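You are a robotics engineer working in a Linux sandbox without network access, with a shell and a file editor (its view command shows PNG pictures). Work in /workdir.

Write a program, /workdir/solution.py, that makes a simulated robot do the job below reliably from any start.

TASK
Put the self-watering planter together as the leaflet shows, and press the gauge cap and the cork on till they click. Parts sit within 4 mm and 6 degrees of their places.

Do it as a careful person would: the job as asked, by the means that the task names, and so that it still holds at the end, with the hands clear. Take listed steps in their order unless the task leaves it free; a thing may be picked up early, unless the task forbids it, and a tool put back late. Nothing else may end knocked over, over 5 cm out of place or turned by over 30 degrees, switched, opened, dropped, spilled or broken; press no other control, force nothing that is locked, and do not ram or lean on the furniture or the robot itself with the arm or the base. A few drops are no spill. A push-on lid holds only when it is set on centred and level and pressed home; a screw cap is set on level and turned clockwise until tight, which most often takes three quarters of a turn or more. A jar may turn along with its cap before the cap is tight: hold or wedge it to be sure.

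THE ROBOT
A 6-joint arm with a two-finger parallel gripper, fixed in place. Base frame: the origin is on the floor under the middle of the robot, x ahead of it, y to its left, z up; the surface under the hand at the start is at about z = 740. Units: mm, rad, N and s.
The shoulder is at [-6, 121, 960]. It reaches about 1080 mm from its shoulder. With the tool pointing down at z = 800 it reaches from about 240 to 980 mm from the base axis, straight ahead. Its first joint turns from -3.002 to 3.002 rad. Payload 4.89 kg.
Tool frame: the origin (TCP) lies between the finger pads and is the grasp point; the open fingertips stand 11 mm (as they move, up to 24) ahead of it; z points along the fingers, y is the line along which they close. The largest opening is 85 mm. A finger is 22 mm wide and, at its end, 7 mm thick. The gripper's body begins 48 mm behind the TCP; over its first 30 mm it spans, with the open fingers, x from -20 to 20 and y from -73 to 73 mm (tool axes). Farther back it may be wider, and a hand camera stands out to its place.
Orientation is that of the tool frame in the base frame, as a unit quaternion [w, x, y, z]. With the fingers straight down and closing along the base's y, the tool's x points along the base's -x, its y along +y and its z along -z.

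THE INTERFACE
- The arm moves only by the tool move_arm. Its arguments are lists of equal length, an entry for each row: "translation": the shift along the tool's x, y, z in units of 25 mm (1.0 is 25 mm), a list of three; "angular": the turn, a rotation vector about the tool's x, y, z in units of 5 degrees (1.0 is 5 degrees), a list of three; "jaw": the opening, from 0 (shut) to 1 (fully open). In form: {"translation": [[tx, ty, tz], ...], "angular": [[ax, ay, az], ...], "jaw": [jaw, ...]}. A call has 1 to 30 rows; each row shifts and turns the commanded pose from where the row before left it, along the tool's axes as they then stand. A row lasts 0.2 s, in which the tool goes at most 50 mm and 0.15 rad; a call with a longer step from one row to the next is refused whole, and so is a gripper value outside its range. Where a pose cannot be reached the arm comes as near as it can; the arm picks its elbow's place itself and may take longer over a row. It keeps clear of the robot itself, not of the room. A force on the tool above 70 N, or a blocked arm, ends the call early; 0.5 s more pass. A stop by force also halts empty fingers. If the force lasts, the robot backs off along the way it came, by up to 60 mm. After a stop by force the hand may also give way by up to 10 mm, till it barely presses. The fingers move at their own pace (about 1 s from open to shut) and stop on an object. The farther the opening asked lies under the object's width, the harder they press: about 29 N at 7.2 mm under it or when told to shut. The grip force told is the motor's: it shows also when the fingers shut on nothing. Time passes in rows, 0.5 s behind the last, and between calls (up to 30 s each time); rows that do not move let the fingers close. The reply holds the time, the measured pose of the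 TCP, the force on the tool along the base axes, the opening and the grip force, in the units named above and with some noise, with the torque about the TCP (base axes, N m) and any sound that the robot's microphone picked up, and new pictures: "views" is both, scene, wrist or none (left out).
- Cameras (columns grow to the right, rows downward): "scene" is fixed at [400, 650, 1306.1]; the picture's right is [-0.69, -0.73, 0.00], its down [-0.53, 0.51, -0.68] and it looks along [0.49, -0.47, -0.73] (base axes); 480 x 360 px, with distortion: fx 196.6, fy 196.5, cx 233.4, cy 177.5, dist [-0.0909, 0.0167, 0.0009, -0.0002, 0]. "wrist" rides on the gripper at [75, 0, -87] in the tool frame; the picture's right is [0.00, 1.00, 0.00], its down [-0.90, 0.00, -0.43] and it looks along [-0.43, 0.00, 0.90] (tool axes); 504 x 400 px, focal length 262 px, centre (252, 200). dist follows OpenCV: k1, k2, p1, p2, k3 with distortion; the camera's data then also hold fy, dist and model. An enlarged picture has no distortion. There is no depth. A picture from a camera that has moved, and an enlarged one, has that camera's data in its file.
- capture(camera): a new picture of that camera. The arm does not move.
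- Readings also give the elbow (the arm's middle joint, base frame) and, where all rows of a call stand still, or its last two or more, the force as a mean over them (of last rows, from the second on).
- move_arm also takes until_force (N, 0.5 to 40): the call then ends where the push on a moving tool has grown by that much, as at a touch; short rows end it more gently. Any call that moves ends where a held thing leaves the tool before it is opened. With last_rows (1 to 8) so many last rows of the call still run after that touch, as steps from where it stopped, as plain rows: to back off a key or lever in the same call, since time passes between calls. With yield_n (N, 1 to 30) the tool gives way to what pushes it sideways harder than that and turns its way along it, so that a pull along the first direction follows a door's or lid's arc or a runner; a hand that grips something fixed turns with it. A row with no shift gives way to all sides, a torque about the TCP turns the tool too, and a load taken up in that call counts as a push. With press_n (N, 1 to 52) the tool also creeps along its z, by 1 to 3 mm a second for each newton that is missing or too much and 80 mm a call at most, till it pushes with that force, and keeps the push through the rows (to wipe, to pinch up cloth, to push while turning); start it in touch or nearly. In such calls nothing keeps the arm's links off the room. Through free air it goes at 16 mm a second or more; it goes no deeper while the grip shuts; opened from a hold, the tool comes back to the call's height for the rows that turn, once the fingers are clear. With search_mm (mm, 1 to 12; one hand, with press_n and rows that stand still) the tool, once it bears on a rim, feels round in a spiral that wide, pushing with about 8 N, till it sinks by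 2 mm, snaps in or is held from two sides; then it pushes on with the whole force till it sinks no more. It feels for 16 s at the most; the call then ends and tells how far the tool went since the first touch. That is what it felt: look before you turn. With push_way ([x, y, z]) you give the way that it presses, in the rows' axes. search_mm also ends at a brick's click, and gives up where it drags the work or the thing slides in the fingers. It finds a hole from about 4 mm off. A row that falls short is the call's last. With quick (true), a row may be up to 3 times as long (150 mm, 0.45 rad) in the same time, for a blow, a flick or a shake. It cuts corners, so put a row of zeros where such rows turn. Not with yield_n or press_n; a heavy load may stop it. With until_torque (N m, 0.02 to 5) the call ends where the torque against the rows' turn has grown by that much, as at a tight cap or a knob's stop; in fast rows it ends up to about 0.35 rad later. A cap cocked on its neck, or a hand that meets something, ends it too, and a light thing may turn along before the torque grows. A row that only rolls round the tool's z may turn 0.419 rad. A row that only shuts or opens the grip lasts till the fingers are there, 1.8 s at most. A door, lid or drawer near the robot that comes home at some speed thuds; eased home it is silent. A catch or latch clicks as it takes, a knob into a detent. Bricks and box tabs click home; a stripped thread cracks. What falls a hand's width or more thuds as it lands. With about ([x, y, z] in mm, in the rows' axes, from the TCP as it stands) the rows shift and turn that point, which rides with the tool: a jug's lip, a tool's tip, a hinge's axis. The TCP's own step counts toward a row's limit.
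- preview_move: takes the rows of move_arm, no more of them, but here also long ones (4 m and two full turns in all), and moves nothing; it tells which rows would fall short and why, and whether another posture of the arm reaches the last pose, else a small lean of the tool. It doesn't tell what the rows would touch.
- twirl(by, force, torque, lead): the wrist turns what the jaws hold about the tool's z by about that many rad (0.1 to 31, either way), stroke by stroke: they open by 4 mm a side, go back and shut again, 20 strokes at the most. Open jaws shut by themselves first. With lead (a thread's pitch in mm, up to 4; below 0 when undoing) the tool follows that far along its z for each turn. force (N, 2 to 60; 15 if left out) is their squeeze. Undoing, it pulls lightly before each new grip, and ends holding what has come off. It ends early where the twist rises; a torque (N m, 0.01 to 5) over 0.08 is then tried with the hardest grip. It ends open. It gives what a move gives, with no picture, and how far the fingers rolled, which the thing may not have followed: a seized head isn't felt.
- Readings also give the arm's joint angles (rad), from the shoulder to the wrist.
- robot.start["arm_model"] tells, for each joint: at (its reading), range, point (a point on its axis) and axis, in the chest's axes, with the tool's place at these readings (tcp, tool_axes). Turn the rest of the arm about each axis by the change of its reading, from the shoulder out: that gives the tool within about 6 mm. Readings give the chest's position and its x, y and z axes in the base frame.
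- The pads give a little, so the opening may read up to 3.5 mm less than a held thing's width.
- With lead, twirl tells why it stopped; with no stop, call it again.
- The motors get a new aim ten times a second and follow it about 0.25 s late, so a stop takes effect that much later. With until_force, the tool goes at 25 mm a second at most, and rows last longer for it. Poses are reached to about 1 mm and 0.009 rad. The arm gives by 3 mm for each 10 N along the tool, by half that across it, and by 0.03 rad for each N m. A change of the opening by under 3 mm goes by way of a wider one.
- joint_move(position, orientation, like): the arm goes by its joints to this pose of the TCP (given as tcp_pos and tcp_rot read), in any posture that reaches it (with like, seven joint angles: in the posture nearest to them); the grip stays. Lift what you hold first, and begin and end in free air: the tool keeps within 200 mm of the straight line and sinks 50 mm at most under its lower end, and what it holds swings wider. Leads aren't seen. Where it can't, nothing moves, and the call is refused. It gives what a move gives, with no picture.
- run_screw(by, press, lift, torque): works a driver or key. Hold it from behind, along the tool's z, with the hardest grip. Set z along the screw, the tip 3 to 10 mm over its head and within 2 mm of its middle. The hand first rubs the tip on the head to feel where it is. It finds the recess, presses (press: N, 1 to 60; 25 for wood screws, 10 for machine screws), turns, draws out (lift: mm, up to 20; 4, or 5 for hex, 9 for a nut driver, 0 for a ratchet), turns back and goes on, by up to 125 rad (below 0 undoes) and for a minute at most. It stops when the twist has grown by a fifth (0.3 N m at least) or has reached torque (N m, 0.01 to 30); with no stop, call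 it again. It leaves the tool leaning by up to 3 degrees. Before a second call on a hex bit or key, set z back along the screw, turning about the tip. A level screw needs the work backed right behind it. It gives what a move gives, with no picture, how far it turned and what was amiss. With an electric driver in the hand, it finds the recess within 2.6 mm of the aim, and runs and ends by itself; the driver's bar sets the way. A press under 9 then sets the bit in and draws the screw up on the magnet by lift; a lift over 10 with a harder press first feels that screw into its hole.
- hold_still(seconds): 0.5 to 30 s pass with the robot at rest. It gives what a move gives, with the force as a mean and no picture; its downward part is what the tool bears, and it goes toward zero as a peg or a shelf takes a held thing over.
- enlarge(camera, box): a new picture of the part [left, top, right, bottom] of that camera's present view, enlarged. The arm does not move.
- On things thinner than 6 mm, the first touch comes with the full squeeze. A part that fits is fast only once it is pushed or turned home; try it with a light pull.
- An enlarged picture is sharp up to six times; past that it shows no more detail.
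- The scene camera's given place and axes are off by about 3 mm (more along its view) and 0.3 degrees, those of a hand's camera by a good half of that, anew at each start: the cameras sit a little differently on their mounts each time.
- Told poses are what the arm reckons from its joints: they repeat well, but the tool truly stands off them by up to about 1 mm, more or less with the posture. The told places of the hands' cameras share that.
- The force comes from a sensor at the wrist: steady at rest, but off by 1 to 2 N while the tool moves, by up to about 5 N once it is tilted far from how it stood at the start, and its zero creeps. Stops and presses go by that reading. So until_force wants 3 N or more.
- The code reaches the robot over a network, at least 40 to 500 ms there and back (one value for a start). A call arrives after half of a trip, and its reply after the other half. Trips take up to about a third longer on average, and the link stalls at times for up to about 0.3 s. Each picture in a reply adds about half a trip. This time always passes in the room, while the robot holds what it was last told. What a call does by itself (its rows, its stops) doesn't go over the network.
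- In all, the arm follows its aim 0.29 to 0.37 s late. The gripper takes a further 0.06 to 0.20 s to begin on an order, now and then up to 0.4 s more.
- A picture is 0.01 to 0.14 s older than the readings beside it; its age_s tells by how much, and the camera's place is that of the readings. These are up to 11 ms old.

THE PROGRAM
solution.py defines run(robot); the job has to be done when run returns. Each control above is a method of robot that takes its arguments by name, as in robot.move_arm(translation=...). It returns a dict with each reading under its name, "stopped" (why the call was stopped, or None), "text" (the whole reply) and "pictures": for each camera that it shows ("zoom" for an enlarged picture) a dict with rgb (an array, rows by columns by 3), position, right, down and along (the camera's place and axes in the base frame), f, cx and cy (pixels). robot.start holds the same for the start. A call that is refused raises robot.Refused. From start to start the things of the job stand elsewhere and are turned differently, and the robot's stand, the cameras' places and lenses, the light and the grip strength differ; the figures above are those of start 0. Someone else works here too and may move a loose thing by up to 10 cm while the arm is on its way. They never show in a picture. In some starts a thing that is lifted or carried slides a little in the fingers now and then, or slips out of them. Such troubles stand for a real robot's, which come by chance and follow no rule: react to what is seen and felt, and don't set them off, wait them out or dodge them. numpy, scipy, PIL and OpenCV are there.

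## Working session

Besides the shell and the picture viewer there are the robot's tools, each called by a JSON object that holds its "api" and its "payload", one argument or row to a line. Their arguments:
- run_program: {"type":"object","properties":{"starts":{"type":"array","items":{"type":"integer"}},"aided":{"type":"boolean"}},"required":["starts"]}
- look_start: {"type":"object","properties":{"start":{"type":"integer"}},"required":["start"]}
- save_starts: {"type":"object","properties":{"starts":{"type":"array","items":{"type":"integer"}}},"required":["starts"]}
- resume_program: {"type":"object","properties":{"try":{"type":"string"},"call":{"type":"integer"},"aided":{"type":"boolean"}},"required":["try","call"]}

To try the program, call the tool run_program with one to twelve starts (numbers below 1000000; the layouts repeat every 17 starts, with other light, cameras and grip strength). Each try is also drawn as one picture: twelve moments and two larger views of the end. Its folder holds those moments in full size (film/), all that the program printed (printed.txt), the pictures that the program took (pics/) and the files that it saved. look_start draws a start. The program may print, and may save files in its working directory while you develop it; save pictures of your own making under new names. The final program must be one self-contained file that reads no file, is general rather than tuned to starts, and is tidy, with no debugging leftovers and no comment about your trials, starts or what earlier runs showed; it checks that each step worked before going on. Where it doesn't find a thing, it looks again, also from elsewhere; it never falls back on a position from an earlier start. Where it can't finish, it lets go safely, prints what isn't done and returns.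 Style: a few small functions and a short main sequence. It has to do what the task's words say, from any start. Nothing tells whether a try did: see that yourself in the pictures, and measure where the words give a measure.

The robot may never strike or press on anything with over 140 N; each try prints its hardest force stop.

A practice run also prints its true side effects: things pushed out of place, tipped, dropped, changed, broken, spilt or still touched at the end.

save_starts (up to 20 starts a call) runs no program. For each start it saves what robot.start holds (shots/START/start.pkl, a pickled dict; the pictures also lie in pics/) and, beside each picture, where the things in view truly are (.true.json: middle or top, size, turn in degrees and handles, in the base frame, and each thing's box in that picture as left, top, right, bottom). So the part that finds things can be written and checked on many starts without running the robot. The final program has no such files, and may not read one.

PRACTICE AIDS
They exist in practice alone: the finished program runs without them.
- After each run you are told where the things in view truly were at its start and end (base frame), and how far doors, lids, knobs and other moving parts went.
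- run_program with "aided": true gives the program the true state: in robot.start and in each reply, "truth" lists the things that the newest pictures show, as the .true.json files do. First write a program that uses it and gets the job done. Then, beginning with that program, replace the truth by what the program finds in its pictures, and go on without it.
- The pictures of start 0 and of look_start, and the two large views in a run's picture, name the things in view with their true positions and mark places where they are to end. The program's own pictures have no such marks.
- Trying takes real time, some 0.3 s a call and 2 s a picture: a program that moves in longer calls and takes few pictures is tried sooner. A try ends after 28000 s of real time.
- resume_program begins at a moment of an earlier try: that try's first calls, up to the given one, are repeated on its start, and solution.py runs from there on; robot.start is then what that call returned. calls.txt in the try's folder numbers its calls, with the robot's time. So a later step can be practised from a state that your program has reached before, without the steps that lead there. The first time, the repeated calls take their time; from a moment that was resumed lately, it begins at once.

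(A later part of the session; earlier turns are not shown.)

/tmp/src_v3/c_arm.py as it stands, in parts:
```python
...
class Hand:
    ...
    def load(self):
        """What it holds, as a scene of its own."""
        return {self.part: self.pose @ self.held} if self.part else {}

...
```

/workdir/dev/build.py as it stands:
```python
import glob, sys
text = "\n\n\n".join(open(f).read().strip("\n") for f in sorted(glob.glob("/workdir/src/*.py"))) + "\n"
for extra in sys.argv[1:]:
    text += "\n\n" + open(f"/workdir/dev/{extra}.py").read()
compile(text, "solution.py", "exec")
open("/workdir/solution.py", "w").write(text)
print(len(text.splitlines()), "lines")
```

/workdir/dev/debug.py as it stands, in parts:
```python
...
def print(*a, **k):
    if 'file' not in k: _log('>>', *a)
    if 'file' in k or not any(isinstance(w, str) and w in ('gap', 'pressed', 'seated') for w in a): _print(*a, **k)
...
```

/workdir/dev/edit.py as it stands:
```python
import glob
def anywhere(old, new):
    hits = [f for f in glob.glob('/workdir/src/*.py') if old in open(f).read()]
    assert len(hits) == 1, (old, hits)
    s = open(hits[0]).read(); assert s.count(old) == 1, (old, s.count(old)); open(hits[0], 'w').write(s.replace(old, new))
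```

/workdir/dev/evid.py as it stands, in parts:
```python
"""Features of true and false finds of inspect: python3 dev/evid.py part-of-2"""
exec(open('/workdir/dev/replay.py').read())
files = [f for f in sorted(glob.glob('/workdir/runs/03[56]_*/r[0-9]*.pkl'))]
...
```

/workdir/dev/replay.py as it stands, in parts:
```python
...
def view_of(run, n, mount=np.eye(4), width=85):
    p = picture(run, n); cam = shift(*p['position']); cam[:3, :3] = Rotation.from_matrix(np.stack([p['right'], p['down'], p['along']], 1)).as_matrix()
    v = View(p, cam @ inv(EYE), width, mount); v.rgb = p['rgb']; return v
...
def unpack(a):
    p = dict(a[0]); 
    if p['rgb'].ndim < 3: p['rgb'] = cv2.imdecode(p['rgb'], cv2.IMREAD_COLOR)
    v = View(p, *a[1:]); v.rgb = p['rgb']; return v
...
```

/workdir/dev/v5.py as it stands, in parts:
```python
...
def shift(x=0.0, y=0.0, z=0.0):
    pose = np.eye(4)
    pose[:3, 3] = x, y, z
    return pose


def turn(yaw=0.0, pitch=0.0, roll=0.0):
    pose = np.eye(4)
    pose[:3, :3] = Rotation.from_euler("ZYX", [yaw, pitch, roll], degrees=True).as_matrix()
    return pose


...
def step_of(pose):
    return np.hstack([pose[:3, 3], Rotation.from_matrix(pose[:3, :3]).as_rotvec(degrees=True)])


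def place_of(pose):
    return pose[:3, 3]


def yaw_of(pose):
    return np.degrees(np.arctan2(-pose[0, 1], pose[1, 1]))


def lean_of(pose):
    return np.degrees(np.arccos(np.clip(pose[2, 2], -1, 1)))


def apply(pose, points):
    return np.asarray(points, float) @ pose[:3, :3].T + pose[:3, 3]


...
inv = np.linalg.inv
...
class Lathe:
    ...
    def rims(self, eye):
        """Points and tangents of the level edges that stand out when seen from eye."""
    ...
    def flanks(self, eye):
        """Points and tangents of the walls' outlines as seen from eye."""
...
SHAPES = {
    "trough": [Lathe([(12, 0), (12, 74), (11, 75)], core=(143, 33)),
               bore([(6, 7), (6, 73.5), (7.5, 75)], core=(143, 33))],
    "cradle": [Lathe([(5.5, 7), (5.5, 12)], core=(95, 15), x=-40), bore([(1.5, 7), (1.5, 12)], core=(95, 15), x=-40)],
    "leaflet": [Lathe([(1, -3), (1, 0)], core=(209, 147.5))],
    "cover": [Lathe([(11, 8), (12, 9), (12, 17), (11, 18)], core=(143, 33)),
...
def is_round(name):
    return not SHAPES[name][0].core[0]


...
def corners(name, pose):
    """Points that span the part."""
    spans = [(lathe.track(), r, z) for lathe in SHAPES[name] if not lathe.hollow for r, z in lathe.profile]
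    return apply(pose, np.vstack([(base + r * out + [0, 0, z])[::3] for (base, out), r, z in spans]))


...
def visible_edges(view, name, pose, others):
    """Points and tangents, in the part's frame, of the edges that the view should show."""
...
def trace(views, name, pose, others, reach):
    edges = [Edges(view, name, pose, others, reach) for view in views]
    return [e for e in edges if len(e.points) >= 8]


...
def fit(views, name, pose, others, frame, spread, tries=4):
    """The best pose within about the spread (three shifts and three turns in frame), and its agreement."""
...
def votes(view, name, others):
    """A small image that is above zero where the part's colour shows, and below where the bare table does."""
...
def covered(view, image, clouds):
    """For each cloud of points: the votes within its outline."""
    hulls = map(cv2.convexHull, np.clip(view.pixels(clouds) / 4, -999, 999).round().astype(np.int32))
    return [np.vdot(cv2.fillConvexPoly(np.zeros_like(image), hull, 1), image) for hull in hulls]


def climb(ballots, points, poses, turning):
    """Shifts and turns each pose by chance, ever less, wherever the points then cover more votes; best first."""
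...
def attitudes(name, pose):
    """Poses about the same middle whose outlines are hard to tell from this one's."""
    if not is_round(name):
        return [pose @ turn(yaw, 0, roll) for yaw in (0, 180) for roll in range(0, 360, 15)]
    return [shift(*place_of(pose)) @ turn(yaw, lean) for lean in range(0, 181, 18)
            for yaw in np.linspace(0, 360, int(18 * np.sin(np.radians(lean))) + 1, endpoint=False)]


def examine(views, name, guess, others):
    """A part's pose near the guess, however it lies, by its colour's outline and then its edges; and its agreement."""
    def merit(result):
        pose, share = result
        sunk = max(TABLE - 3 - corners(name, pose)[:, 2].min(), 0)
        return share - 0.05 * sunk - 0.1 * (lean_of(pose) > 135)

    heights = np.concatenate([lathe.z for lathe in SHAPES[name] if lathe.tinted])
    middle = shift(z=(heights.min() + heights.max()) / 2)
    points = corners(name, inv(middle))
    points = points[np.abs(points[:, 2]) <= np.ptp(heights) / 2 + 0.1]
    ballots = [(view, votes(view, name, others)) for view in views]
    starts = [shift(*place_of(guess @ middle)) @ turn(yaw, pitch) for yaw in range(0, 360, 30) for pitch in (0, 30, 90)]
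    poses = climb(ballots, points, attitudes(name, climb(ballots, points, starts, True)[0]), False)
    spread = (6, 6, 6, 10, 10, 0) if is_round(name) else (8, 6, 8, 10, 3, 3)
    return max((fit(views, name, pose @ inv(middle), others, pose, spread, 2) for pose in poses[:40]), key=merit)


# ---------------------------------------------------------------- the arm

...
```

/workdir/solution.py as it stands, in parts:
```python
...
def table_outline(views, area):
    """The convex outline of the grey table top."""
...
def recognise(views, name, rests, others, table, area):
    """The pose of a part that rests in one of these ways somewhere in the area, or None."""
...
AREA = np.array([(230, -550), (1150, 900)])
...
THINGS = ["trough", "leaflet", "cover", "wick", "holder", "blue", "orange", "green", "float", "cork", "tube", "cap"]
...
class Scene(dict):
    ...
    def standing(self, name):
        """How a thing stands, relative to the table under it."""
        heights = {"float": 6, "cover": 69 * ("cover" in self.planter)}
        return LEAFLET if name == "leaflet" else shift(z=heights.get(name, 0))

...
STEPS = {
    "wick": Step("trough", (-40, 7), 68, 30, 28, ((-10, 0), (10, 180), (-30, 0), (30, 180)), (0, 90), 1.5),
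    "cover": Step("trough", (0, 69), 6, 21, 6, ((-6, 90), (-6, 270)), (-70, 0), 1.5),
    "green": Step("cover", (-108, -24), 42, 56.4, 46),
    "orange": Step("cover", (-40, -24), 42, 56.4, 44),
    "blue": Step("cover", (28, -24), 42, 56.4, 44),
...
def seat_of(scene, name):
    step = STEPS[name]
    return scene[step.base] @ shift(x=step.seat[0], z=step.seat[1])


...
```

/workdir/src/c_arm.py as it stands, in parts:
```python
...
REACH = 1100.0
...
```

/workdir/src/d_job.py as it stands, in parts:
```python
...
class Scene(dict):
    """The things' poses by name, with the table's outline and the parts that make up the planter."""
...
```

```bash
cd /workdir && cat > dev/evid2.py <<'EOF'
exec(open('/workdir/dev/replay.py').read())
rows = []
for f in sorted(glob.glob('/workdir/runs/03[56]_*/r[0-9]*.found')):
    d = pickle.load(open(f.replace('.found', '.pkl'), 'rb')); pose, share = pickle.load(open(f, 'rb'))
    views = [unpack(a) for a in d['views']]; name = d['name']; scene = Scene(d['others'], d['table']); t = d['truth']
    mid = apply(pose, (0, 0, np.ptp(corners(name, np.eye(4))[:, 2]) / 2)); err = np.linalg.norm(mid - t['centre'])
    counts = [len(visible_edges(v, name, pose, scene)[0]) for v in views]
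    full = []
    for v in views:
        eye = apply(inv(pose), place_of(v.camera))
        full.append(sum(len(p[0]) for l in SHAPES[name] if l.sharp for p in (*l.rims(eye), *l.flanks(eye))))
    pts = corners(name, pose)[None]
    fill = [covered(v, im := votes(v, name, scene), pts)[0] / max(covered(v, np.ones_like(im), pts)[0], 1) for v in views]
    rows.append((name, err > 12, '%s %-6s %s a=%.2f err %4.0f seen %.2f %s fill %s ev %.2f' % (f.split('/')[-2][2:], name, 'FALSE' if err > 12 else 'true ', share, err, sum(counts) / sum(full), counts, np.round(fill, 2), share * sum(counts) / sum(full))))
for r in sorted(rows): print(r[2])
EOF
python3 dev/evid2.py
```

```text
5_start51 blue   true  a=0.61 err    1 seen 0.68 [210, 227, 210] fill [0.34 0.35 0.26] ev 0.41
6_start60 blue   true  a=0.67 err    0 seen 0.67 [193, 209, 207] fill [0.09 0.13 0.23] ev 0.45
6_start64 blue   true  a=0.63 err    1 seen 0.63 [177, 180, 182] fill [ 0.01  0.   -0.01] ev 0.40
5_start51 cap    true  a=0.60 err    1 seen 1.00 [256, 284, 282] fill [0.67 0.64 0.65] ev 0.60
5_start51 cap    true  a=0.61 err    1 seen 0.99 [256, 271, 282] fill [0.66 0.64 0.65] ev 0.60
5_start51 cap    true  a=0.62 err    1 seen 1.00 [256, 283, 282] fill [0.64 0.63 0.63] ev 0.62
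5_start61 cap    true  a=0.49 err    1 seen 1.00 [281, 283, 256] fill [0.64 0.61 0.64] ev 0.49
6_start60 cap    true  a=0.66 err    0 seen 1.00 [282, 232, 256] fill [0.64 0.67 0.62] ev 0.66
6_start62 cap    true  a=0.47 err    2 seen 1.00 [230, 256, 232] fill [0.67 0.66 0.65] ev 0.47
6_start62 cap    true  a=0.57 err    1 seen 0.86 [255, 120, 281] fill [0.68 0.38 0.66] ev 0.49
6_start63 cap    true  a=0.50 err    2 seen 1.00 [281, 283, 278] fill [0.59 0.57 0.58] ev 0.50
6_start66 cap    true  a=0.42 err    2 seen 1.00 [232, 281, 230] fill [0.66 0.61 0.62] ev 0.42
5_start61 cork   true  a=0.69 err    1 seen 0.87 [185, 172, 184] fill [0.29 0.27 0.26] ev 0.60
5_start61 cork   true  a=0.69 err    2 seen 0.86 [183, 169, 181] fill [0.28 0.27 0.25] ev 0.60
5_start61 cork   true  a=0.70 err    1 seen 0.82 [170, 182, 169] fill [0.27 0.17 0.24] ev 0.57
6_start62 cork   true  a=0.57 err    2 seen 0.79 [169, 115, 168] fill [0.34 0.34 0.31] ev 0.45
6_start64 cork   true  a=0.62 err    1 seen 0.86 [183, 183, 184] fill [0.29 0.15 0.28] ev 0.54
6_start64 cork   true  a=0.68 err    1 seen 0.86 [183, 183, 183] fill [0.29 0.16 0.27] ev 0.58
6_start66 cork   true  a=0.73 err    1 seen 0.86 [183, 183, 183] fill [0.22 0.2  0.27] ev 0.63
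5_start60 cover  true  a=0.75 err    0 seen 0.87 [743, 729, 658] fill [0.47 0.49 0.51] ev 0.65
5_start60 cover  true  a=0.75 err    1 seen 0.86 [723, 674, 681] fill [0.49 0.49 0.51] ev 0.64
6_start60 cover  true  a=0.75 err    1 seen 0.86 [741, 715, 659] fill [0.48 0.49 0.52] ev 0.64
6_start62 cover  true  a=0.75 err    1 seen 0.92 [779, 714, 762] fill [0.52 0.51 0.53] ev 0.69
6_start66 cover  true  a=0.59 err    2 seen 0.86 [679, 738, 625] fill [0.39 0.43 0.42] ev 0.51
6_start67 cover  true  a=0.73 err    1 seen 0.79 [613, 670, 631] fill [0.48 0.55 0.53] ev 0.58
6_start61 cover  FALSE a=0.48 err  523 seen 0.09 [15, 208, 0] fill [0.35 0.11 0.  ] ev 0.04
6_start61 cover  FALSE a=0.55 err  504 seen 0.14 [74, 282, 0] fill [ 0.22  0.19 -0.13] ev 0.08
6_start61 cover  FALSE a=0.72 err  516 seen 0.15 [53, 357, 0] fill [ 0.18  0.22 -0.09] ev 0.11
6_start65 cover  FALSE a=0.43 err   34 seen 0.46 [454, 458, 458] fill [0.47 0.49 0.52] ev 0.20
6_start66 cover  FALSE a=0.38 err  534 seen 0.40 [442, 391, 293] fill [0.49 0.26 0.42] ev 0.15
6_start66 cover  FALSE a=0.60 err  552 seen 0.09 [61, 164, 0] fill [0.51 0.2  0.  ] ev 0.05
6_start66 cover  FALSE a=0.65 err  525 seen 0.16 [90, 346, 0] fill [ 0.29  0.23 -0.16] ev 0.10
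6_start66 cover  FALSE a=0.70 err  563 seen 0.08 [33, 176, 0] fill [0.5  0.22 0.  ] ev 0.06
5_start51 float  true  a=0.65 err    2 seen 0.99 [224, 221, 220] fill [0.17 0.19 0.16] ev 0.64
6_start62 float  true  a=0.60 err    5 seen 0.39 [108, 92, 89] fill [0.22 0.23 0.25] ev 0.23
6_start64 float  true  a=0.69 err    1 seen 0.97 [225, 221, 220] fill [0.12 0.17 0.23] ev 0.67
5_start51 float  FALSE a=0.37 err  116 seen 0.19 [36, 29, 74] fill [-0.03  0.01 -0.06] ev 0.07
6_start62 float  FALSE a=0.35 err  764 seen 0.05 [0, 38, 0] fill [ 0.   -0.06  0.  ] ev 0.02
5_start51 green  true  a=0.67 err    1 seen 0.56 [161, 160, 159] fill [0.29 0.23 0.18] ev 0.38
5_start60 green  true  a=0.70 err    1 seen 0.66 [205, 196, 203] fill [0.28 0.34 0.29] ev 0.46
6_start62 green  true  a=0.68 err    2 seen 0.66 [212, 221, 215] fill [0.4  0.48 0.46] ev 0.45
6_start63 green  true  a=0.61 err    3 seen 0.71 [215, 216, 224] fill [0.43 0.38 0.46] ev 0.44
6_start66 green  true  a=0.65 err    3 seen 0.67 [219, 222, 224] fill [0.47 0.5  0.48] ev 0.44
5_start51 orange true  a=0.56 err    1 seen 0.72 [215, 204, 244] fill [0.31 0.28 0.4 ] ev 0.41
6_start62 orange true  a=0.60 err    1 seen 0.71 [220, 203, 229] fill [0.38 0.31 0.42] ev 0.43
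6_start63 orange true  a=0.66 err    2 seen 0.59 [217, 180, 201] fill [0.36 0.36 0.38] ev 0.39
5_start51 tube   true  a=0.67 err    1 seen 0.64 [300, 355, 354] fill [0.12 0.19 0.12] ev 0.43
6_start62 tube   true  a=0.71 err    2 seen 0.62 [298, 301, 352] fill [-0.03 -0.05  0.  ] ev 0.44
6_start62 tube   true  a=0.71 err    2 seen 0.62 [314, 314, 314] fill [0.09 0.19 0.2 ] ev 0.44
6_start64 tube   true  a=0.67 err    1 seen 0.62 [247, 352, 298] fill [0.02 0.04 0.02] ev 0.41
6_start60 tube   FALSE a=0.21 err  332 seen 0.59 [311, 277, 309] fill [ 0.   -0.1  -0.15] ev 0.13
6_start60 tube   FALSE a=0.25 err  542 seen 0.41 [215, 123, 300] fill [ 0.53 -0.18  0.45] ev 0.10
6_start60 tube   FALSE a=0.69 err  327 seen 0.03 [39, 0, 0] fill [0. 0. 0.] ev 0.02
6_start66 tube   FALSE a=0.26 err  259 seen 0.43 [283, 278, 85] fill [0.24 0.47 0.01] ev 0.11
6_start66 tube   FALSE a=0.27 err  259 seen 0.42 [283, 279, 89] fill [0.26 0.48 0.02] ev 0.11
6_start66 tube   FALSE a=0.31 err  201 seen 0.18 [41, 78, 146] fill [ 0. -0. -0.] ev 0.06
5_start51 wick   true  a=0.77 err    1 seen 0.75 [202, 100, 126] fill [0.53 0.56 0.51] ev 0.57
5_start60 wick   true  a=0.75 err    0 seen 1.00 [186, 186, 186] fill [0.62 0.64 0.61] ev 0.75
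5_start60 wick   true  a=0.76 err    1 seen 1.00 [186, 186, 186] fill [0.61 0.65 0.61] ev 0.76
5_start60 wick   true  a=0.82 err    0 seen 1.00 [186, 186, 186] fill [0.61 0.64 0.61] ev 0.82
5_start61 wick   true  a=0.84 err    1 seen 0.98 [124, 186, 124] fill [0.64 0.64 0.62] ev 0.82
5_start61 wick   true  a=0.87 err    1 seen 1.00 [146, 186, 146] fill [0.62 0.65 0.63] ev 0.87
6_start60 wick   true  a=0.75 err    0 seen 1.00 [186, 186, 186] fill [0.61 0.64 0.62] ev 0.75
6_start60 wick   true  a=0.78 err    1 seen 1.00 [186, 186, 186] fill [0.63 0.65 0.61] ev 0.78
6_start60 wick   true  a=0.84 err    0 seen 1.00 [186, 186, 186] fill [0.62 0.64 0.61] ev 0.84
6_start61 wick   true  a=0.86 err    0 seen 0.97 [124, 186, 122] fill [0.63 0.65 0.62] ev 0.83
6_start62 wick   true  a=0.79 err    1 seen 0.98 [184, 184, 179] fill [0.63 0.64 0.6 ] ev 0.78
6_start62 wick   true  a=0.79 err    2 seen 0.98 [184, 184, 179] fill [0.63 0.65 0.6 ] ev 0.77
6_start62 wick   true  a=0.82 err    2 seen 0.98 [184, 184, 179] fill [0.64 0.63 0.56] ev 0.80
6_start63 wick   true  a=0.77 err    1 seen 1.00 [186, 186, 186] fill [0.62 0.63 0.61] ev 0.77
6_start63 wick   true  a=0.79 err    1 seen 1.00 [186, 186, 186] fill [0.62 0.64 0.61] ev 0.79
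6_start64 wick   true  a=0.81 err    1 seen 1.00 [186, 186, 146] fill [0.62 0.65 0.63] ev 0.81
6_start64 wick   true  a=0.83 err    1 seen 1.00 [186, 186, 186] fill [0.63 0.64 0.62] ev 0.83
6_start64 wick   true  a=0.83 err    1 seen 1.00 [186, 186, 186] fill [0.63 0.65 0.63] ev 0.83
6_start65 wick   true  a=0.73 err    0 seen 1.00 [186, 186, 186] fill [0.6  0.63 0.61] ev 0.73
6_start66 wick   true  a=0.74 err    1 seen 1.00 [129, 186, 146] fill [0.62 0.64 0.61] ev 0.74
6_start66 wick   true  a=0.82 err    1 seen 1.00 [186, 186, 186] fill [0.62 0.63 0.62] ev 0.82
6_start66 wick   true  a=0.84 err    1 seen 0.95 [120, 186, 186] fill [0.62 0.63 0.63] ev 0.79
6_start67 wick   true  a=0.91 err    1 seen 1.00 [186, 146, 186] fill [0.64 0.65 0.64] ev 0.91
```

```bash
cd /workdir && cat dev/roughtest.py; ls runs/034_*/fall_*.pkl | wc -l
```

```text
"""Tests the rough search on the saved falls."""
exec(open('/workdir/dev/replay.py').read())
import os, time
exec(os.environ.get('SET', ''))
HEIGHT = {n: np.ptp(corners(n, np.eye(4))[:, 2]) for n in STEPS}
def middle_of(name, pose): return apply(pose, (0, 0, HEIGHT[name] / 2))
for name in sys.argv[1:]:
    out = []
    for f in sorted(glob.glob(f'/workdir/runs/034_*/fall_{name}.pkl')):
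        d = pickle.load(open(f, 'rb')); t = d['truth'][name]
        if len(d['close']) < 3: continue
        others = Scene({n: p for n, p in d['scene'].items() if n in ('leaflet',) or n not in d['truth'] or np.linalg.norm(place_of(p)[:2] - d['truth'][n]['centre'][:2]) < 10}, d['table'])
        if distance('trough', others['trough'], np.array(t['centre'])) < 0: continue
        views = [unpack(a) for a in d['far']]
        rests = [others.standing(name)] + [resting(name, turn(pitch=lean)) for lean in FALLEN.get(name, [])]
        if name == 'wick': rests.append(resting(name, turn(roll=90)))
        res = []
        for lifts in ((0,), (0, 40, 85)):
            t0 = time.time(); g = recognise(views, name, [shift(z=z) @ r for r in rests for z in lifts], others, others.table, AREA)
            res.append('none' if g is None else '%3.0f/%3.0f' % (np.linalg.norm((middle_of(name, g) - t['centre'])[:2]), (middle_of(name, g) - t['centre'])[2]))
        print(f.split('start')[1][:2], name, 't%d z%d' % (t['tilt'], t['centre'][2] - 740), *res, '%.0fs' % (time.time() - t0), flush=True)
80
```

```bash
cd /workdir && sed -i 's/((0,), (0, 40, 85))/((0,), (0, 85))/' dev/roughtest.py && (OMP_NUM_THREADS=1 nohup python3 dev/roughtest.py cover wick green cap > /tmp/r0.txt 2>&1 & OMP_NUM_THREADS=1 nohup python3 dev/roughtest.py tube float cork orange blue > /tmp/r1.txt 2>&1; wait); cat /tmp/r0.txt /tmp/r1.txt
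```

```text
Still running in the background as job /tmp/bash_jobs.1000/29aa57c92d21 (pid 9391).
```

```bash
paste /tmp/r0.txt /tmp/r1.txt | column -t -s$'\t'
```

```text
bash: column: command not found
```

```bash
paste /tmp/r0.txt /tmp/r1.txt | expand -t 46
```

```text
52 cover t175 z13   1/  5   1/  5 11s         53 tube t87 z14   1/ -0   1/ -0 32s
53 cover t14 z55  20/-37  20/-37 21s          54 tube t49 z38  17/-24 343/ 61 35s
54 cover t141 z43  10/-25  10/-25 22s         55 tube t87 z14 146/  2 146/  2 30s
55 cover t0 z93 473/-75   4/ 10 12s           57 tube t2 z53   3/ -5   3/ -5 28s
56 cover t147 z24   1/ -6   1/ -6 15s         61 tube t87 z13   1/ -0   1/ -0 28s
57 cover t0 z18   1/  0   1/  0 8s            53 float t90 z7   0/ -0   0/ -0 24s
59 cover t0 z18   0/  0   0/  0 8s            54 float t90 z7   1/ -1   1/ -1 27s
60 cover t16 z57  67/-39  17/ 46 22s          55 float t90 z7   1/  1   1/  1 25s
61 cover t29 z65 124/-47  43/ 38 20s          61 float t90 z7   2/ -2   2/ -2 24s
52 wick t0 z18   1/  0   1/  0 24s            55 cork t67 z15   3/ -3   3/ -3 18s
54 wick t0 z18   1/  0   1/  0 23s            57 cork t97 z46  99/-30  50/ 53 20s
55 wick t0 z18   0/  0   0/  0 22s            52 orange t81 z101 377/-74   4/  8 14s
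56 wick t90 z15   2/  0   2/  0 26s           53 orange t79 z27   1/  1   1/  1 8s
57 wick t9 z30   1/-12   1/-12 27s            54 orange t79 z27   1/  0   1/  0 9s
58 wick t0 z18   1/  0   1/  0 25s            55 orange t79 z27   1/ -1   1/ -1 8s
59 wick t0 z18   1/  0   1/  0 25s            56 orange t79 z27   2/ -0   2/ -0 11s
60 wick t90 z15   1/  0   1/  0 23s           58 orange t0 z42   2/ -0   2/ -0 13s
61 wick t0 z18   1/  0   1/  0 25s            59 orange t79 z27   1/  1  12/ -0 12s
52 green t79 z30   1/ -1   1/ -1 10s          52 blue t79 z29   0/ -1   0/ -1 9s
54 green t79 z30   2/  0   2/  0 9s           53 blue t79 z29   0/ -1   0/ -1 9s
55 green t79 z30   1/ -2   1/ -2 8s           54 blue t0 z49   1/  0   1/  0 8s
57 green t0 z55   2/  0   2/  0 8s            56 blue t87 z28   1/  0   1/  0 9s
59 green t0 z55   1/  0   1/  0 8s            58 blue t79 z29   2/ -0   2/ -0 8s
60 green t39 z55  47/-23  47/-23 12s          60 blue t63 z39   1/ -1   1/ -1 9s
61 green t79 z30   1/ -1   1/ -1 8s           61 blue t0 z85   7/-36   7/-36 10s
53 cap t0 z25   1/  0   1/  0 25s             
54 cap t90 z16   1/  0   1/  0 21s            
55 cap t0 z25   2/  0   2/  0 24s             
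58 cap t0 z25   0/  0   0/  0 23s             
59 cap t48 z91 761/-75   8/ 10 23s            
60 cap t90 z16   0/ -0   0/ -0 21s            
```

```bash
cd /workdir && python3 - <<'EOF'
exec(open('/workdir/dev/edit.py').read())
anywhere('''            if self.part and (self.width < 4 or "left the tool" in str(reply["stopped"])):''', '''            if "left the tool" in str(reply["stopped"]) or self.part and self.width < 4:''')
anywhere('''    if np.hypot(x, y) > REACH:
        return None
''', '')
anywhere('''REACH = 1100.0
''', '')
anywhere('''returns its pose, or None if it isn't there within reach."""''', '''returns its pose, or None unless it shows from all three."""''')
anywhere('''    return pose if share > 0.4 else None
''', '''    return pose if share > 0.4 and len(trace(views, name, pose, scene, 2)) == len(views) else None
''')
anywhere('''    """Looks for a lost part all over the table, then also on the planter; tells whether it was found."""''', '''    """Looks for a lost part all over the table and on top of the planter; tells whether it was found."""''')
anywhere('''    views, ruled_out, aloft = [], {}, []
''', '''    views, ruled_out, aloft = [], {}, [shift(z=85) @ rest for rest in rests]
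''')
anywhere('''        aloft = [shift(z=85) @ rest for rest in rests]
    return False''', '''    return False''')
EOF
cat > /tmp/t65.py <<'EOF'
exec(open('/workdir/dev/replay.py').read())
f = sorted(glob.glob('/workdir/runs/036_start65/r*_cover.pkl'))[-1]
d = pickle.load(open(f, 'rb')); views = [unpack(a) for a in d['views']]; name = 'cover'; others = Scene(d['others'], d['table']); print(d['truth'], place_of(d['out']), yaw_of(d['out']))
for roll in (51, -51):
    p = shift(*d['truth']['centre']) @ turn(-90, 0, roll); 
    out, a = fit(views, name, p @ shift(z=-18), others, p, (8, 6, 8, 10, 3, 3), 2); print(roll, a, place_of(out), lean_of(out))
    if a > .5: true = out
guess = d['out']; middle = shift(z=18); points = corners(name, inv(middle)); ballots = [(v, votes(v, name, others)) for v in views]
starts = [shift(*place_of(guess @ middle)) @ turn(yaw, pitch) for yaw in range(0, 360, 30) for pitch in (0, 30, 90)]
first = climb(ballots, points, starts, True)
sc = lambda p: sum(covered(v, im, apply(p, points)[None])[0] for v, im in ballots)
print('true', sc(true @ middle), place_of(true @ middle))
for p in first[:4]: print(sc(p), place_of(p), p[:3, 0], lean_of(p))
poses = climb(ballots, points, attitudes(name, first[0]), False)
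for k, p in enumerate(poses):
    rel = step_of(inv(true @ middle) @ p)
    if np.linalg.norm(rel[3:]) < 25: print(k, sc(p), rel)
EOF
python3 /tmp/t65.py
```

```text
Traceback (most recent call last):
  File "/tmp/t65.py", line 3, in <module>
    d = pickle.load(open(f, 'rb')); views = [unpack(a) for a in d['views']]; name = 'cover'; others = Scene(d['others'], d['table']); print(d['truth'], place_of(d['out']), yaw_of(d['out']))
                                                                                                                                                        ~~~~~~~~^^^^^^^^^^
  File "src", line 53, in place_of
TypeError: 'NoneType' object is not subscriptable
```

```bash
cd /workdir && sed -i "s/, place_of(d\['out'\]), yaw_of(d\['out'\]))/)/; s/guess = d\['out'\];/guess = pickle.load(open(sorted(glob.glob('\/workdir\/runs\/036_start65\/r*_cover.pkl'))[0], 'rb'))['out']; print(place_of(guess));/" /tmp/t65.py && python3 /tmp/t65.py
```

```text
{'name': 'bamboo cover', 'centre': [903.0, 206.0, 783.0], 'size': [310.0, 90.0, 36.0], 'yaw': -90.0, 'tilt': 51, 'foot_top_z': [736.0, 829.0]}
51 0.32981184 [911.03 205.6  770.51] 58.483962195571635
-51 0.77681637 [889.13 205.13 771.73] 50.99076231277591
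[930.85 208.01 740.  ]
true 3155.4792 [903.11 205.13 783.06]
2863.3735 [896.46 222.62 782.51] [ 0.05  0.99 -0.12] 13.66188016033102
2737.0015 [900.22 174.38 784.46] [-0.   -0.99 -0.14] 11.520358771599264
2705.1453 [901.87 187.54 796.29] [0.17 0.98 0.13] 7.586807607104612
2696.245 [903.95 231.49 828.24] [-0.13  0.86 -0.5 ] 149.49954283530525
2 3098.436 [ -7.95 -19.88  -4.51  23.83  -3.48  -6.48]
14 3013.316 [ 16.37 -36.41  15.03   8.86  -2.59  -6.83]
22 2959.624 [-20.32 -23.32  15.64  -6.12  -1.67  -7.11]
35 2592.207 [-24.65 -21.08   8.96 -21.1   -0.73  -7.3 ]
```

```bash
cd /workdir && python3 - <<'EOF'
exec(open('/workdir/dev/edit.py').read())
anywhere('''    poses = climb(ballots, points, attitudes(name, climb(ballots, points, starts, True)[0]), False)''',
'''    poses = climb(ballots, points, attitudes(name, climb(ballots, points, starts, True)[0]), not is_round(name))''')
EOF
cat >> /tmp/t65.py <<'EOF'
for dx in (0, 15, -15, 30):
    p, a = examine(views, name, shift(dx, dx / 2) @ guess, others); print(a, place_of(p), lean_of(p))
EOF
(OMP_NUM_THREADS=1 OUT=/tmp/m1.png python3 dev/extest.py cover > /tmp/ex1.txt 2>&1 & OMP_NUM_THREADS=1 python3 /tmp/t65.py | tail -4;  OMP_NUM_THREADS=1 OUT=/tmp/m2.png python3 dev/extest.py wick; wait); cat /tmp/ex1.txt
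```

```text
0.77516025 [889.12 205.13 771.75] 50.98824434913081
0.43515745 [901.8  168.5  834.77] 108.85013774639611
0.5612968 [902.25 204.75 786.66] 129.8260289719946
0.3997472 [901.15 170.45 818.71] 112.53298602583926
52 wick t0 OK  a=0.87 err [ 1.  0. -1.] dt 1 | flat a=0.81 err 1 dt 0 11s
54 wick t0 OK  a=0.86 err [-0. -1. -0.] dt 0 | flat a=0.84 err 1 dt 0 11s
55 wick t0 OK  a=0.78 err [ 0. -0. -1.] dt 1 | flat a=0.75 err 0 dt 0 11s
56 wick t90 OK  a=0.70 err [ 0.  0. -1.] dt 0 | flat a=0.66 err 0 dt -0 10s
57 wick t9 OK  a=0.81 err [-0. -1. -0.] dt 1 | flat a=0.43 err 13 dt -9 17s
58 wick t0 OK  a=0.80 err [-1. -0.  0.] dt 0 | flat a=0.79 err 1 dt 0 11s
59 wick t0 OK  a=0.86 err [ 0. -0. -1.] dt 1 | flat a=0.82 err 0 dt 0 11s
60 wick t90 OK  a=0.67 err [ 1. -0. -1.] dt 2 | flat a=0.63 err 1 dt -0 12s
61 wick t0 OK  a=0.89 err [-0. -0. -0.] dt 0 | flat a=0.88 err 1 dt 0 12s
52 cover t175 OK  a=0.78 err [ 0. -1. -1.] dt 0 | flat a=0.47 err 5 dt -175 33s
53 cover t14 OK  a=0.78 err [1. 0. 1.] dt 0 | flat a=0.30 err 39 dt -14 46s
54 cover t141 OK  a=0.77 err [-0. -1. -0.] dt 0 | flat a=0.37 err 25 dt -141 35s
55 cover t0 OK  a=0.70 err [-0.  0.  0.] dt 0 | flat a=0.36 err 10 dt 0 33s
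56 cover t147 BAD a=0.60 err [-10.   0.  16.] dt -116 | flat a=0.37 err 7 dt -147 37s
57 cover t0 OK  a=0.78 err [-1. -1.  1.] dt 0 | flat a=0.76 err 1 dt 0 34s
59 cover t0 OK  a=0.77 err [-0.  0.  0.] dt 0 | flat a=0.77 err 0 dt 0 34s
60 cover t16 OK  a=0.74 err [0. 0. 1.] dt -1 | flat a=0.28 err 64 dt -16 44s
61 cover t29 BAD a=0.52 err [  8.  -2. -14.] dt 127 | flat a=0.29 err 138 dt -29 34s
```

```bash
cd /workdir && python3 - <<'EOF'
exec(open('/workdir/dev/edit.py').read())
anywhere('''    starts = [shift(*place_of(guess @ middle)) @ turn(yaw, pitch) for yaw in range(0, 360, 30) for pitch in (0, 30, 90)]
    poses = climb(ballots, points, attitudes(name, climb(ballots, points, starts, True)[0]), not is_round(name))''',
'''    poses = [shift(*place_of(guess @ middle)) @ turn(yaw, pitch) for yaw in range(0, 360, 30) for pitch in (0, 30, 90)]
    for _ in range(2):
        poses = attitudes(name, climb(ballots, points, poses, True)[0])
    poses = climb(ballots, points, poses, False)''')
EOF
(OMP_NUM_THREADS=1 OUT=/tmp/m1.png python3 dev/extest.py cover > /tmp/ex1.txt 2>&1 & OMP_NUM_THREADS=1 python3 /tmp/t65.py | tail -4;  OMP_NUM_THREADS=1 OUT=/tmp/m2.png python3 dev/extest.py wick green; wait); cat /tmp/ex1.txt
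```

```text
0.77681905 [889.12 205.13 771.76] 51.00908304846772
0.42347732 [903.8  210.98 802.12] 128.1338059931278
0.77629054 [889.12 205.13 771.75] 51.002810384839954
0.40546054 [888.05 207.05 790.33] 52.31237580114757
52 wick t0 OK  a=0.87 err [ 1.  0. -1.] dt 1 | flat a=0.81 err 1 dt 0 11s
54 wick t0 OK  a=0.86 err [-0. -1. -0.] dt 0 | flat a=0.84 err 1 dt 0 10s
55 wick t0 OK  a=0.78 err [ 0. -0. -1.] dt 1 | flat a=0.75 err 0 dt 0 10s
56 wick t90 OK  a=0.71 err [ 0.  0. -1.] dt 0 | flat a=0.66 err 0 dt -0 9s
57 wick t9 OK  a=0.81 err [-0. -1.  0.] dt 1 | flat a=0.43 err 13 dt -9 14s
58 wick t0 OK  a=0.79 err [-1. -0.  0.] dt 0 | flat a=0.79 err 1 dt 0 10s
59 wick t0 OK  a=0.86 err [ 0. -0. -1.] dt 1 | flat a=0.82 err 0 dt 0 9s
60 wick t90 OK  a=0.67 err [ 1. -0. -1.] dt 2 | flat a=0.63 err 1 dt -0 12s
61 wick t0 OK  a=0.89 err [-0. -0. -0.] dt 0 | flat a=0.88 err 1 dt 0 9s
52 green t79 OK  a=0.64 err [ 1. -0. -1.] dt -1 | flat a=0.61 err 2 dt -1 11s
53 green t34 OK  a=0.72 err [1. 0. 0.] dt -1 | flat a=0.40 err 7 dt -34 12s
54 green t79 OK  a=0.59 err [-1. -1. -1.] dt -1 | flat a=0.59 err 2 dt -1 12s
55 green t79 OK  a=0.69 err [ 1. -0. -2.] dt -0 | flat a=0.68 err 2 dt -0 14s
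56 green t0 BAD a=0.52 err [-2. -1. -1.] dt 26 | flat a=0.63 err 2 dt 0 12s
57 green t0 OK  a=0.63 err [-1. -1.  1.] dt 2 | flat a=0.61 err 1 dt 0 12s
58 green t15 OK  a=0.74 err [-0.  0. -0.] dt -0 | flat a=0.52 err 3 dt -15 12s
59 green t0 OK  a=0.62 err [ 0. -0. -2.] dt 0 | flat a=0.58 err 1 dt 0 10s
60 green t39 OK  a=0.70 err [ 1.  0. -1.] dt -1 | flat a=0.40 err 8 dt -39 13s
61 green t79 OK  a=0.65 err [-0. -2. -0.] dt 0 | flat a=0.65 err 2 dt 0 11s
52 cover t175 OK  a=0.78 err [ 0. -1. -1.] dt 0 | flat a=0.47 err 5 dt -175 29s
53 cover t14 OK  a=0.78 err [1. 0. 1.] dt 0 | flat a=0.30 err 39 dt -14 39s
54 cover t141 OK  a=0.77 err [-0. -1. -0.] dt 1 | flat a=0.37 err 25 dt -141 31s
55 cover t0 OK  a=0.70 err [-0.  0.  0.] dt 0 | flat a=0.36 err 10 dt 0 30s
56 cover t147 OK  a=0.77 err [ 1.  1. -1.] dt 1 | flat a=0.37 err 7 dt -147 31s
57 cover t0 OK  a=0.78 err [-1. -1.  1.] dt 0 | flat a=0.76 err 1 dt 0 28s
59 cover t0 OK  a=0.77 err [-0.  0.  0.] dt 0 | flat a=0.77 err 0 dt 0 27s
60 cover t16 OK  a=0.74 err [0. 0. 1.] dt -1 | flat a=0.28 err 64 dt -16 39s
61 cover t29 OK  a=0.78 err [ 0. -1.  1.] dt -0 | flat a=0.29 err 138 dt -29 35s
```

```bash
cd /workdir && (OMP_NUM_THREADS=1 OUT=/tmp/m1.png timeout 570 python3 dev/extest.py cap tube orange > /tmp/ex1.txt 2>&1 & OMP_NUM_THREADS=1 OUT=/tmp/m2.png timeout 570 python3 dev/extest.py float blue cork > /tmp/ex2.txt 2>&1; wait); cat /tmp/ex1.txt /tmp/ex2.txt | grep -c OK;  cat /tmp/ex1.txt /tmp/ex2.txt | grep -v OK
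```

```text
42
52 tube t93 BAD a=0.29 err [-54. -45.  55.] dt 14 | flat a=0.69 err 2 dt 0 14s
53 tube t87 BAD a=0.44 err [ 53. -34.   2.] dt 6 | flat a=0.70 err 2 dt -0 16s
57 tube t2 BAD a=0.28 err [ 25. -35.  32.] dt 70 | flat a=0.44 err 6 dt -2 20s
59 tube t0 BAD a=0.34 err [-69. -74.  27.] dt 70 | flat a=0.67 err 1 dt 0 18s
61 tube t87 BAD a=0.25 err [-10.  -7.  28.] dt -25 | flat a=0.77 err 1 dt -0 15s
58 orange t0 BAD a=0.29 err [-46.  14.  -1.] dt 46 | flat a=0.67 err 1 dt 0 10s
60 orange t30 BAD a=0.32 err [-67. -25.   3.] dt 13 | flat a=0.40 err 5 dt -30 15s
57 cork t97 BAD a=0.29 err [-8. 23.  4.] dt -35 | flat a=0.28 err 58 dt -6 13s
58 cork t93 BAD a=0.45 err [  6. -12.  -2.] dt -4 | flat a=0.53 err 1 dt -1 10s
```

```bash
cd /workdir && python3 dev/build.py && diff dev/v5.py solution.py; cat > /tmp/old_examine.py <<'EOF'
import re
_s = open('/workdir/dev/v5.py').read()
exec(_s[_s.index('def examine('):_s.index('# ---------------------------------------------------------------- the arm')])
EOF
(SET="exec(open('/tmp/old_examine.py').read())" OMP_NUM_THREADS=1 OUT=/tmp/m1.png timeout 500 python3 dev/extest.py tube > /tmp/ex3.txt 2>&1 & SET="exec(open('/tmp/old_examine.py').read())" OMP_NUM_THREADS=1 OUT=/tmp/m2.png timeout 500 python3 dev/extest.py orange > /tmp/ex4.txt 2>&1; wait); echo OLD; cat /tmp/ex3.txt /tmp/ex4.txt; echo NEW; grep -h -e tube -e orange /tmp/ex1.txt
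```

```text
1310 lines
593,594c593,596
<     starts = [shift(*place_of(guess @ middle)) @ turn(yaw, pitch) for yaw in range(0, 360, 30) for pitch in (0, 30, 90)]
<     poses = climb(ballots, points, attitudes(name, climb(ballots, points, starts, True)[0]), False)
---
>     poses = [shift(*place_of(guess @ middle)) @ turn(yaw, pitch) for yaw in range(0, 360, 30) for pitch in (0, 30, 90)]
>     for _ in range(2):
>         poses = attitudes(name, climb(ballots, points, poses, True)[0])
>     poses = climb(ballots, points, poses, False)
604d605
< REACH = 1100.0
747c748
<             if self.part and (self.width < 4 or "left the tool" in str(reply["stopped"])):
---
>             if "left the tool" in str(reply["stopped"]) or self.part and self.width < 4:
923c924
<     """Looks closely at a part from three sides; returns its pose, or None if it isn't there within reach."""
---
>     """Looks closely at a part from three sides; returns its pose, or None unless it shows from all three."""
926,927d926
<     if np.hypot(x, y) > REACH:
<         return None
935c934
<     return pose if share > 0.4 else None
---
>     return pose if share > 0.4 and len(trace(views, name, pose, scene, 2)) == len(views) else None
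939c938
<     """Looks for a lost part all over the table, then also on the planter; tells whether it was found."""
---
>     """Looks for a lost part all over the table and on top of the planter; tells whether it was found."""
943c942
<     views, ruled_out, aloft = [], {}, []
---
>     views, ruled_out, aloft = [], {}, [shift(z=85) @ rest for rest in rests]
952d950
<         aloft = [shift(z=85) @ rest for rest in rests]
OLD
52 tube t93 BAD a=0.30 err [-52. -44.  67.] dt 13 | flat a=0.69 err 2 dt 0 15s
53 tube t87 BAD a=0.44 err [ 53. -34.   3.] dt 7 | flat a=0.70 err 2 dt -0 17s
54 tube t49 OK  a=0.72 err [ 0. -1. -1.] dt -0 | flat a=0.34 err 25 dt 33 16s
55 tube t87 OK  a=0.71 err [ 0. -0. -1.] dt -0 | flat a=0.71 err 1 dt -0 12s
57 tube t2 BAD a=0.27 err [ 14. -10.  54.] dt 130 | flat a=0.44 err 6 dt -2 18s
59 tube t0 BAD a=0.33 err [-52. -63.   9.] dt 30 | flat a=0.67 err 1 dt 0 14s
61 tube t87 BAD a=0.26 err [-9. -8. 31.] dt -22 | flat a=0.77 err 1 dt -0 14s
52 orange t81 OK  a=0.65 err [ 1. -1. -0.] dt -0 | flat a=0.35 err 9 dt -5 18s
53 orange t79 OK  a=0.68 err [-0. -0. -0.] dt 0 | flat a=0.68 err 1 dt 0 12s
54 orange t79 OK  a=0.59 err [-0. -0. -0.] dt -1 | flat a=0.56 err 0 dt -0 10s
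55 orange t79 OK  a=0.58 err [ 1.  0. -0.] dt -1 | flat a=0.58 err 1 dt -1 12s
56 orange t79 OK  a=0.59 err [-0.  1. -2.] dt -1 | flat a=0.58 err 2 dt -1 10s
57 orange t41 OK  a=0.66 err [-1. -0. -0.] dt 0 | flat a=0.36 err 5 dt -41 17s
58 orange t0 BAD a=0.29 err [-46.  14.  -0.] dt 46 | flat a=0.67 err 1 dt 0 11s
59 orange t79 OK  a=0.60 err [ 1.  1. -0.] dt -0 | flat a=0.58 err 1 dt -1 10s
60 orange t30 OK  a=0.71 err [ 0. -0. -0.] dt -0 | flat a=0.40 err 5 dt -30 15s
NEW
52 tube t93 BAD a=0.29 err [-54. -45.  55.] dt 14 | flat a=0.69 err 2 dt 0 14s
53 tube t87 BAD a=0.44 err [ 53. -34.   2.] dt 6 | flat a=0.70 err 2 dt -0 16s
54 tube t49 OK  a=0.72 err [-0. -1. -1.] dt -0 | flat a=0.34 err 25 dt 33 23s
55 tube t87 OK  a=0.49 err [-1. -1.  5.] dt 6 | flat a=0.71 err 1 dt -0 14s
57 tube t2 BAD a=0.28 err [ 25. -35.  32.] dt 70 | flat a=0.44 err 6 dt -2 20s
59 tube t0 BAD a=0.34 err [-69. -74.  27.] dt 70 | flat a=0.67 err 1 dt 0 18s
61 tube t87 BAD a=0.25 err [-10.  -7.  28.] dt -25 | flat a=0.77 err 1 dt -0 15s
52 orange t81 OK  a=0.65 err [ 0. -1. -0.] dt -0 | flat a=0.35 err 9 dt -5 17s
53 orange t79 OK  a=0.68 err [-0. -0. -0.] dt 0 | flat a=0.68 err 1 dt 0 9s
54 orange t79 OK  a=0.59 err [ 0. -0. -0.] dt -1 | flat a=0.56 err 0 dt -0 12s
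55 orange t79 OK  a=0.58 err [ 1.  0. -0.] dt -1 | flat a=0.58 err 1 dt -1 11s
56 orange t79 OK  a=0.59 err [-0.  1. -2.] dt -1 | flat a=0.58 err 2 dt -1 10s
57 orange t41 OK  a=0.66 err [-1. -0. -0.] dt 0 | flat a=0.36 err 5 dt -41 16s
58 orange t0 BAD a=0.29 err [-46.  14.  -1.] dt 46 | flat a=0.67 err 1 dt 0 10s
59 orange t79 OK  a=0.56 err [ 1.  1. -1.] dt 2 | flat a=0.58 err 1 dt -1 13s
60 orange t30 BAD a=0.32 err [-67. -25.   3.] dt 13 | flat a=0.40 err 5 dt -30 15s
```

```bash
cd /workdir && python3 - <<'EOF'
exec(open('/workdir/dev/edit.py').read())
anywhere('''    for _ in range(2):
        poses = attitudes(''', '''    for _ in range(1 if is_round(name) else 2):
        poses = attitudes(''')
EOF
python3 dev/build.py && python3 dev/lint.py && cp solution.py dev/v6.py && cat > /tmp/t121.py <<'EOF'
"""The search on the pictures that the failed try took after the cover's second slip."""
exec(open('/workdir/dev/replay.py').read())
run = '037_start121'
names = sorted(int(f.split('/')[-1][:3]) for f in glob.glob(f'/workdir/runs/{run}/pics/*_zoom.png')); print(names)
first = [view_of(run, n) for n in names[:4]]
scene = Scene({}, table_outline(first, AREA))
for name in THINGS:
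    p = recognise(first, name, [scene.standing(name)], scene, scene.table, AREA)
    if p is not None: scene[name] = p
scene['wick'] = seat_of(scene, 'wick'); del scene['cover']
rests = [scene.standing('cover')]; aloft = [shift(z=85) @ r for r in rests]
for group in ([54, 56, 58, 60], [78, 80, 82, 84], [94, 96, 98, 100]):
    views = [view_of(run, n) for n in group]
    for r in (rests, rests + aloft):
        g = recognise(views, 'cover', r, scene, scene.table, AREA); print(group, len(r), None if g is None else (place_of(g), round(yaw_of(g))))
views = [view_of(run, n) for n in (87, 89, 91)]
g = recognise([view_of(run, n) for n in (78, 80, 82, 84)], 'cover', rests, scene, scene.table, AREA)
p, a = examine(views, 'cover', g, scene); print('false spot', place_of(p), a, 'views that show it', len(trace(views, 'cover', p, scene, 2)))
EOF
OMP_NUM_THREADS=1 python3 /tmp/t121.py
```

```text
1310 lines
long []
triple blank []
unused def run
longest [(24, 'take'), (23, 'install'), (21, 'put_in'), (21, '__init__'), (20, 'draw_out'), (19, 'follow')]
[]
[3, 6, 8, 11, 14, 16, 19, 21, 24, 26, 27, 30, 38, 41, 51, 54, 56, 69, 72, 74, 77, 80, 82, 84, 87, 94, 98, 101, 103, 105, 109, 111, 113, 117, 119, 121, 123, 126, 128, 130, 136, 139, 141, 143, 146, 148, 150, 154, 156, 158, 160, 163, 166, 168, 174, 177, 179, 182, 187, 189, 191, 195, 197, 199, 201, 204, 206, 208, 214, 216, 218, 220, 223, 225, 227, 231, 233, 235, 237, 240, 243, 245]Traceback (most recent call last):
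  File "/tmp/t121.py", line 13, in <module>
    views = [view_of(run, n) for n in group]
             ~~~~~~~^^^^^^^^
  File "<string>", line 10, in view_of
  File "<string>", line 8, in picture
FileNotFoundError: [Errno 2] No such file or directory: '/workdir/runs/037_start121/pics/058_zoom.json'
```

```bash
cd /workdir && python3 - <<'EOF'
s = open('/tmp/t121.py').read()
s = s.replace("; print(names)", "\ncalls = [int(l.split()[0]) for l in open(f'/workdir/runs/{run}/calls.txt') if 'enlarge' in l]; pic = dict(zip(calls, names)); print(len(calls), len(names))")
s = s.replace("view_of(run, n) for n in group", "view_of(run, pic[n]) for n in group").replace("view_of(run, n) for n in (", "view_of(run, pic[n]) for n in (")
open('/tmp/t121.py', 'w').write(s)
EOF
OMP_NUM_THREADS=1 python3 /tmp/t121.py
```

```text
82 82
[54, 56, 58, 60] 1 (array([594.88, 109.41, 740.  ]), 94)
[54, 56, 58, 60] 2 (array([589.19, 155.78, 825.  ]), -65)
[78, 80, 82, 84] 1 (array([1050.54,  -97.56,  740.  ]), -96)
[78, 80, 82, 84] 2 (array([660.69, 152.66, 825.  ]), -92)
[94, 96, 98, 100] 1 (array([1057.37, -151.97,  740.  ]), 86)
[94, 96, 98, 100] 2 (array([661.32, 151.35, 825.  ]), -92)
false spot [1036.5   -88.68  790.12] 0.47276312 views that show it 3
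```

```bash
cd /workdir && python3 - <<'EOF'
exec(open('/workdir/dev/edit.py').read())
anywhere('''    return pose if share > 0.4 and len(trace(views, name, pose, scene, 2)) == len(views) else None
''', '''    enough = 0.4 if is_round(name) else 0.53  # straight edges turn up by chance more often
    return pose if share > enough and len(trace(views, name, pose, scene, 2)) == len(views) else None
''')
EOF
python3 dev/build.py && python3 dev/lint.py && cp solution.py dev/v6.py
cat > dev/lab2.py <<'EOF'
# practice only: drops the cover late in its carry, and stops after the first pot
_CHANCE.update(dict.fromkeys(STEPS, 0), cover=1, green=1)
_bring2 = bring
def bring(hand, scene, name):
    if name in _TODROP and _CHANCE[name]:
        _TODROP.remove(name); _ARM['rows'] = int(np.random.default_rng(int(hand.pose[0, 3] * 10)).integers(7, 12))
    _bring2(hand, scene, name)
for _n in list(STEPS)[3:]: del STEPS[_n]
EOF
python3 dev/build.py debug lab lab2
```

```text
1311 lines
long []
triple blank []
unused def run
longest [(24, 'take'), (23, 'install'), (21, 'put_in'), (21, '__init__'), (20, 'draw_out'), (19, 'follow')]
[]
1450 lines
```

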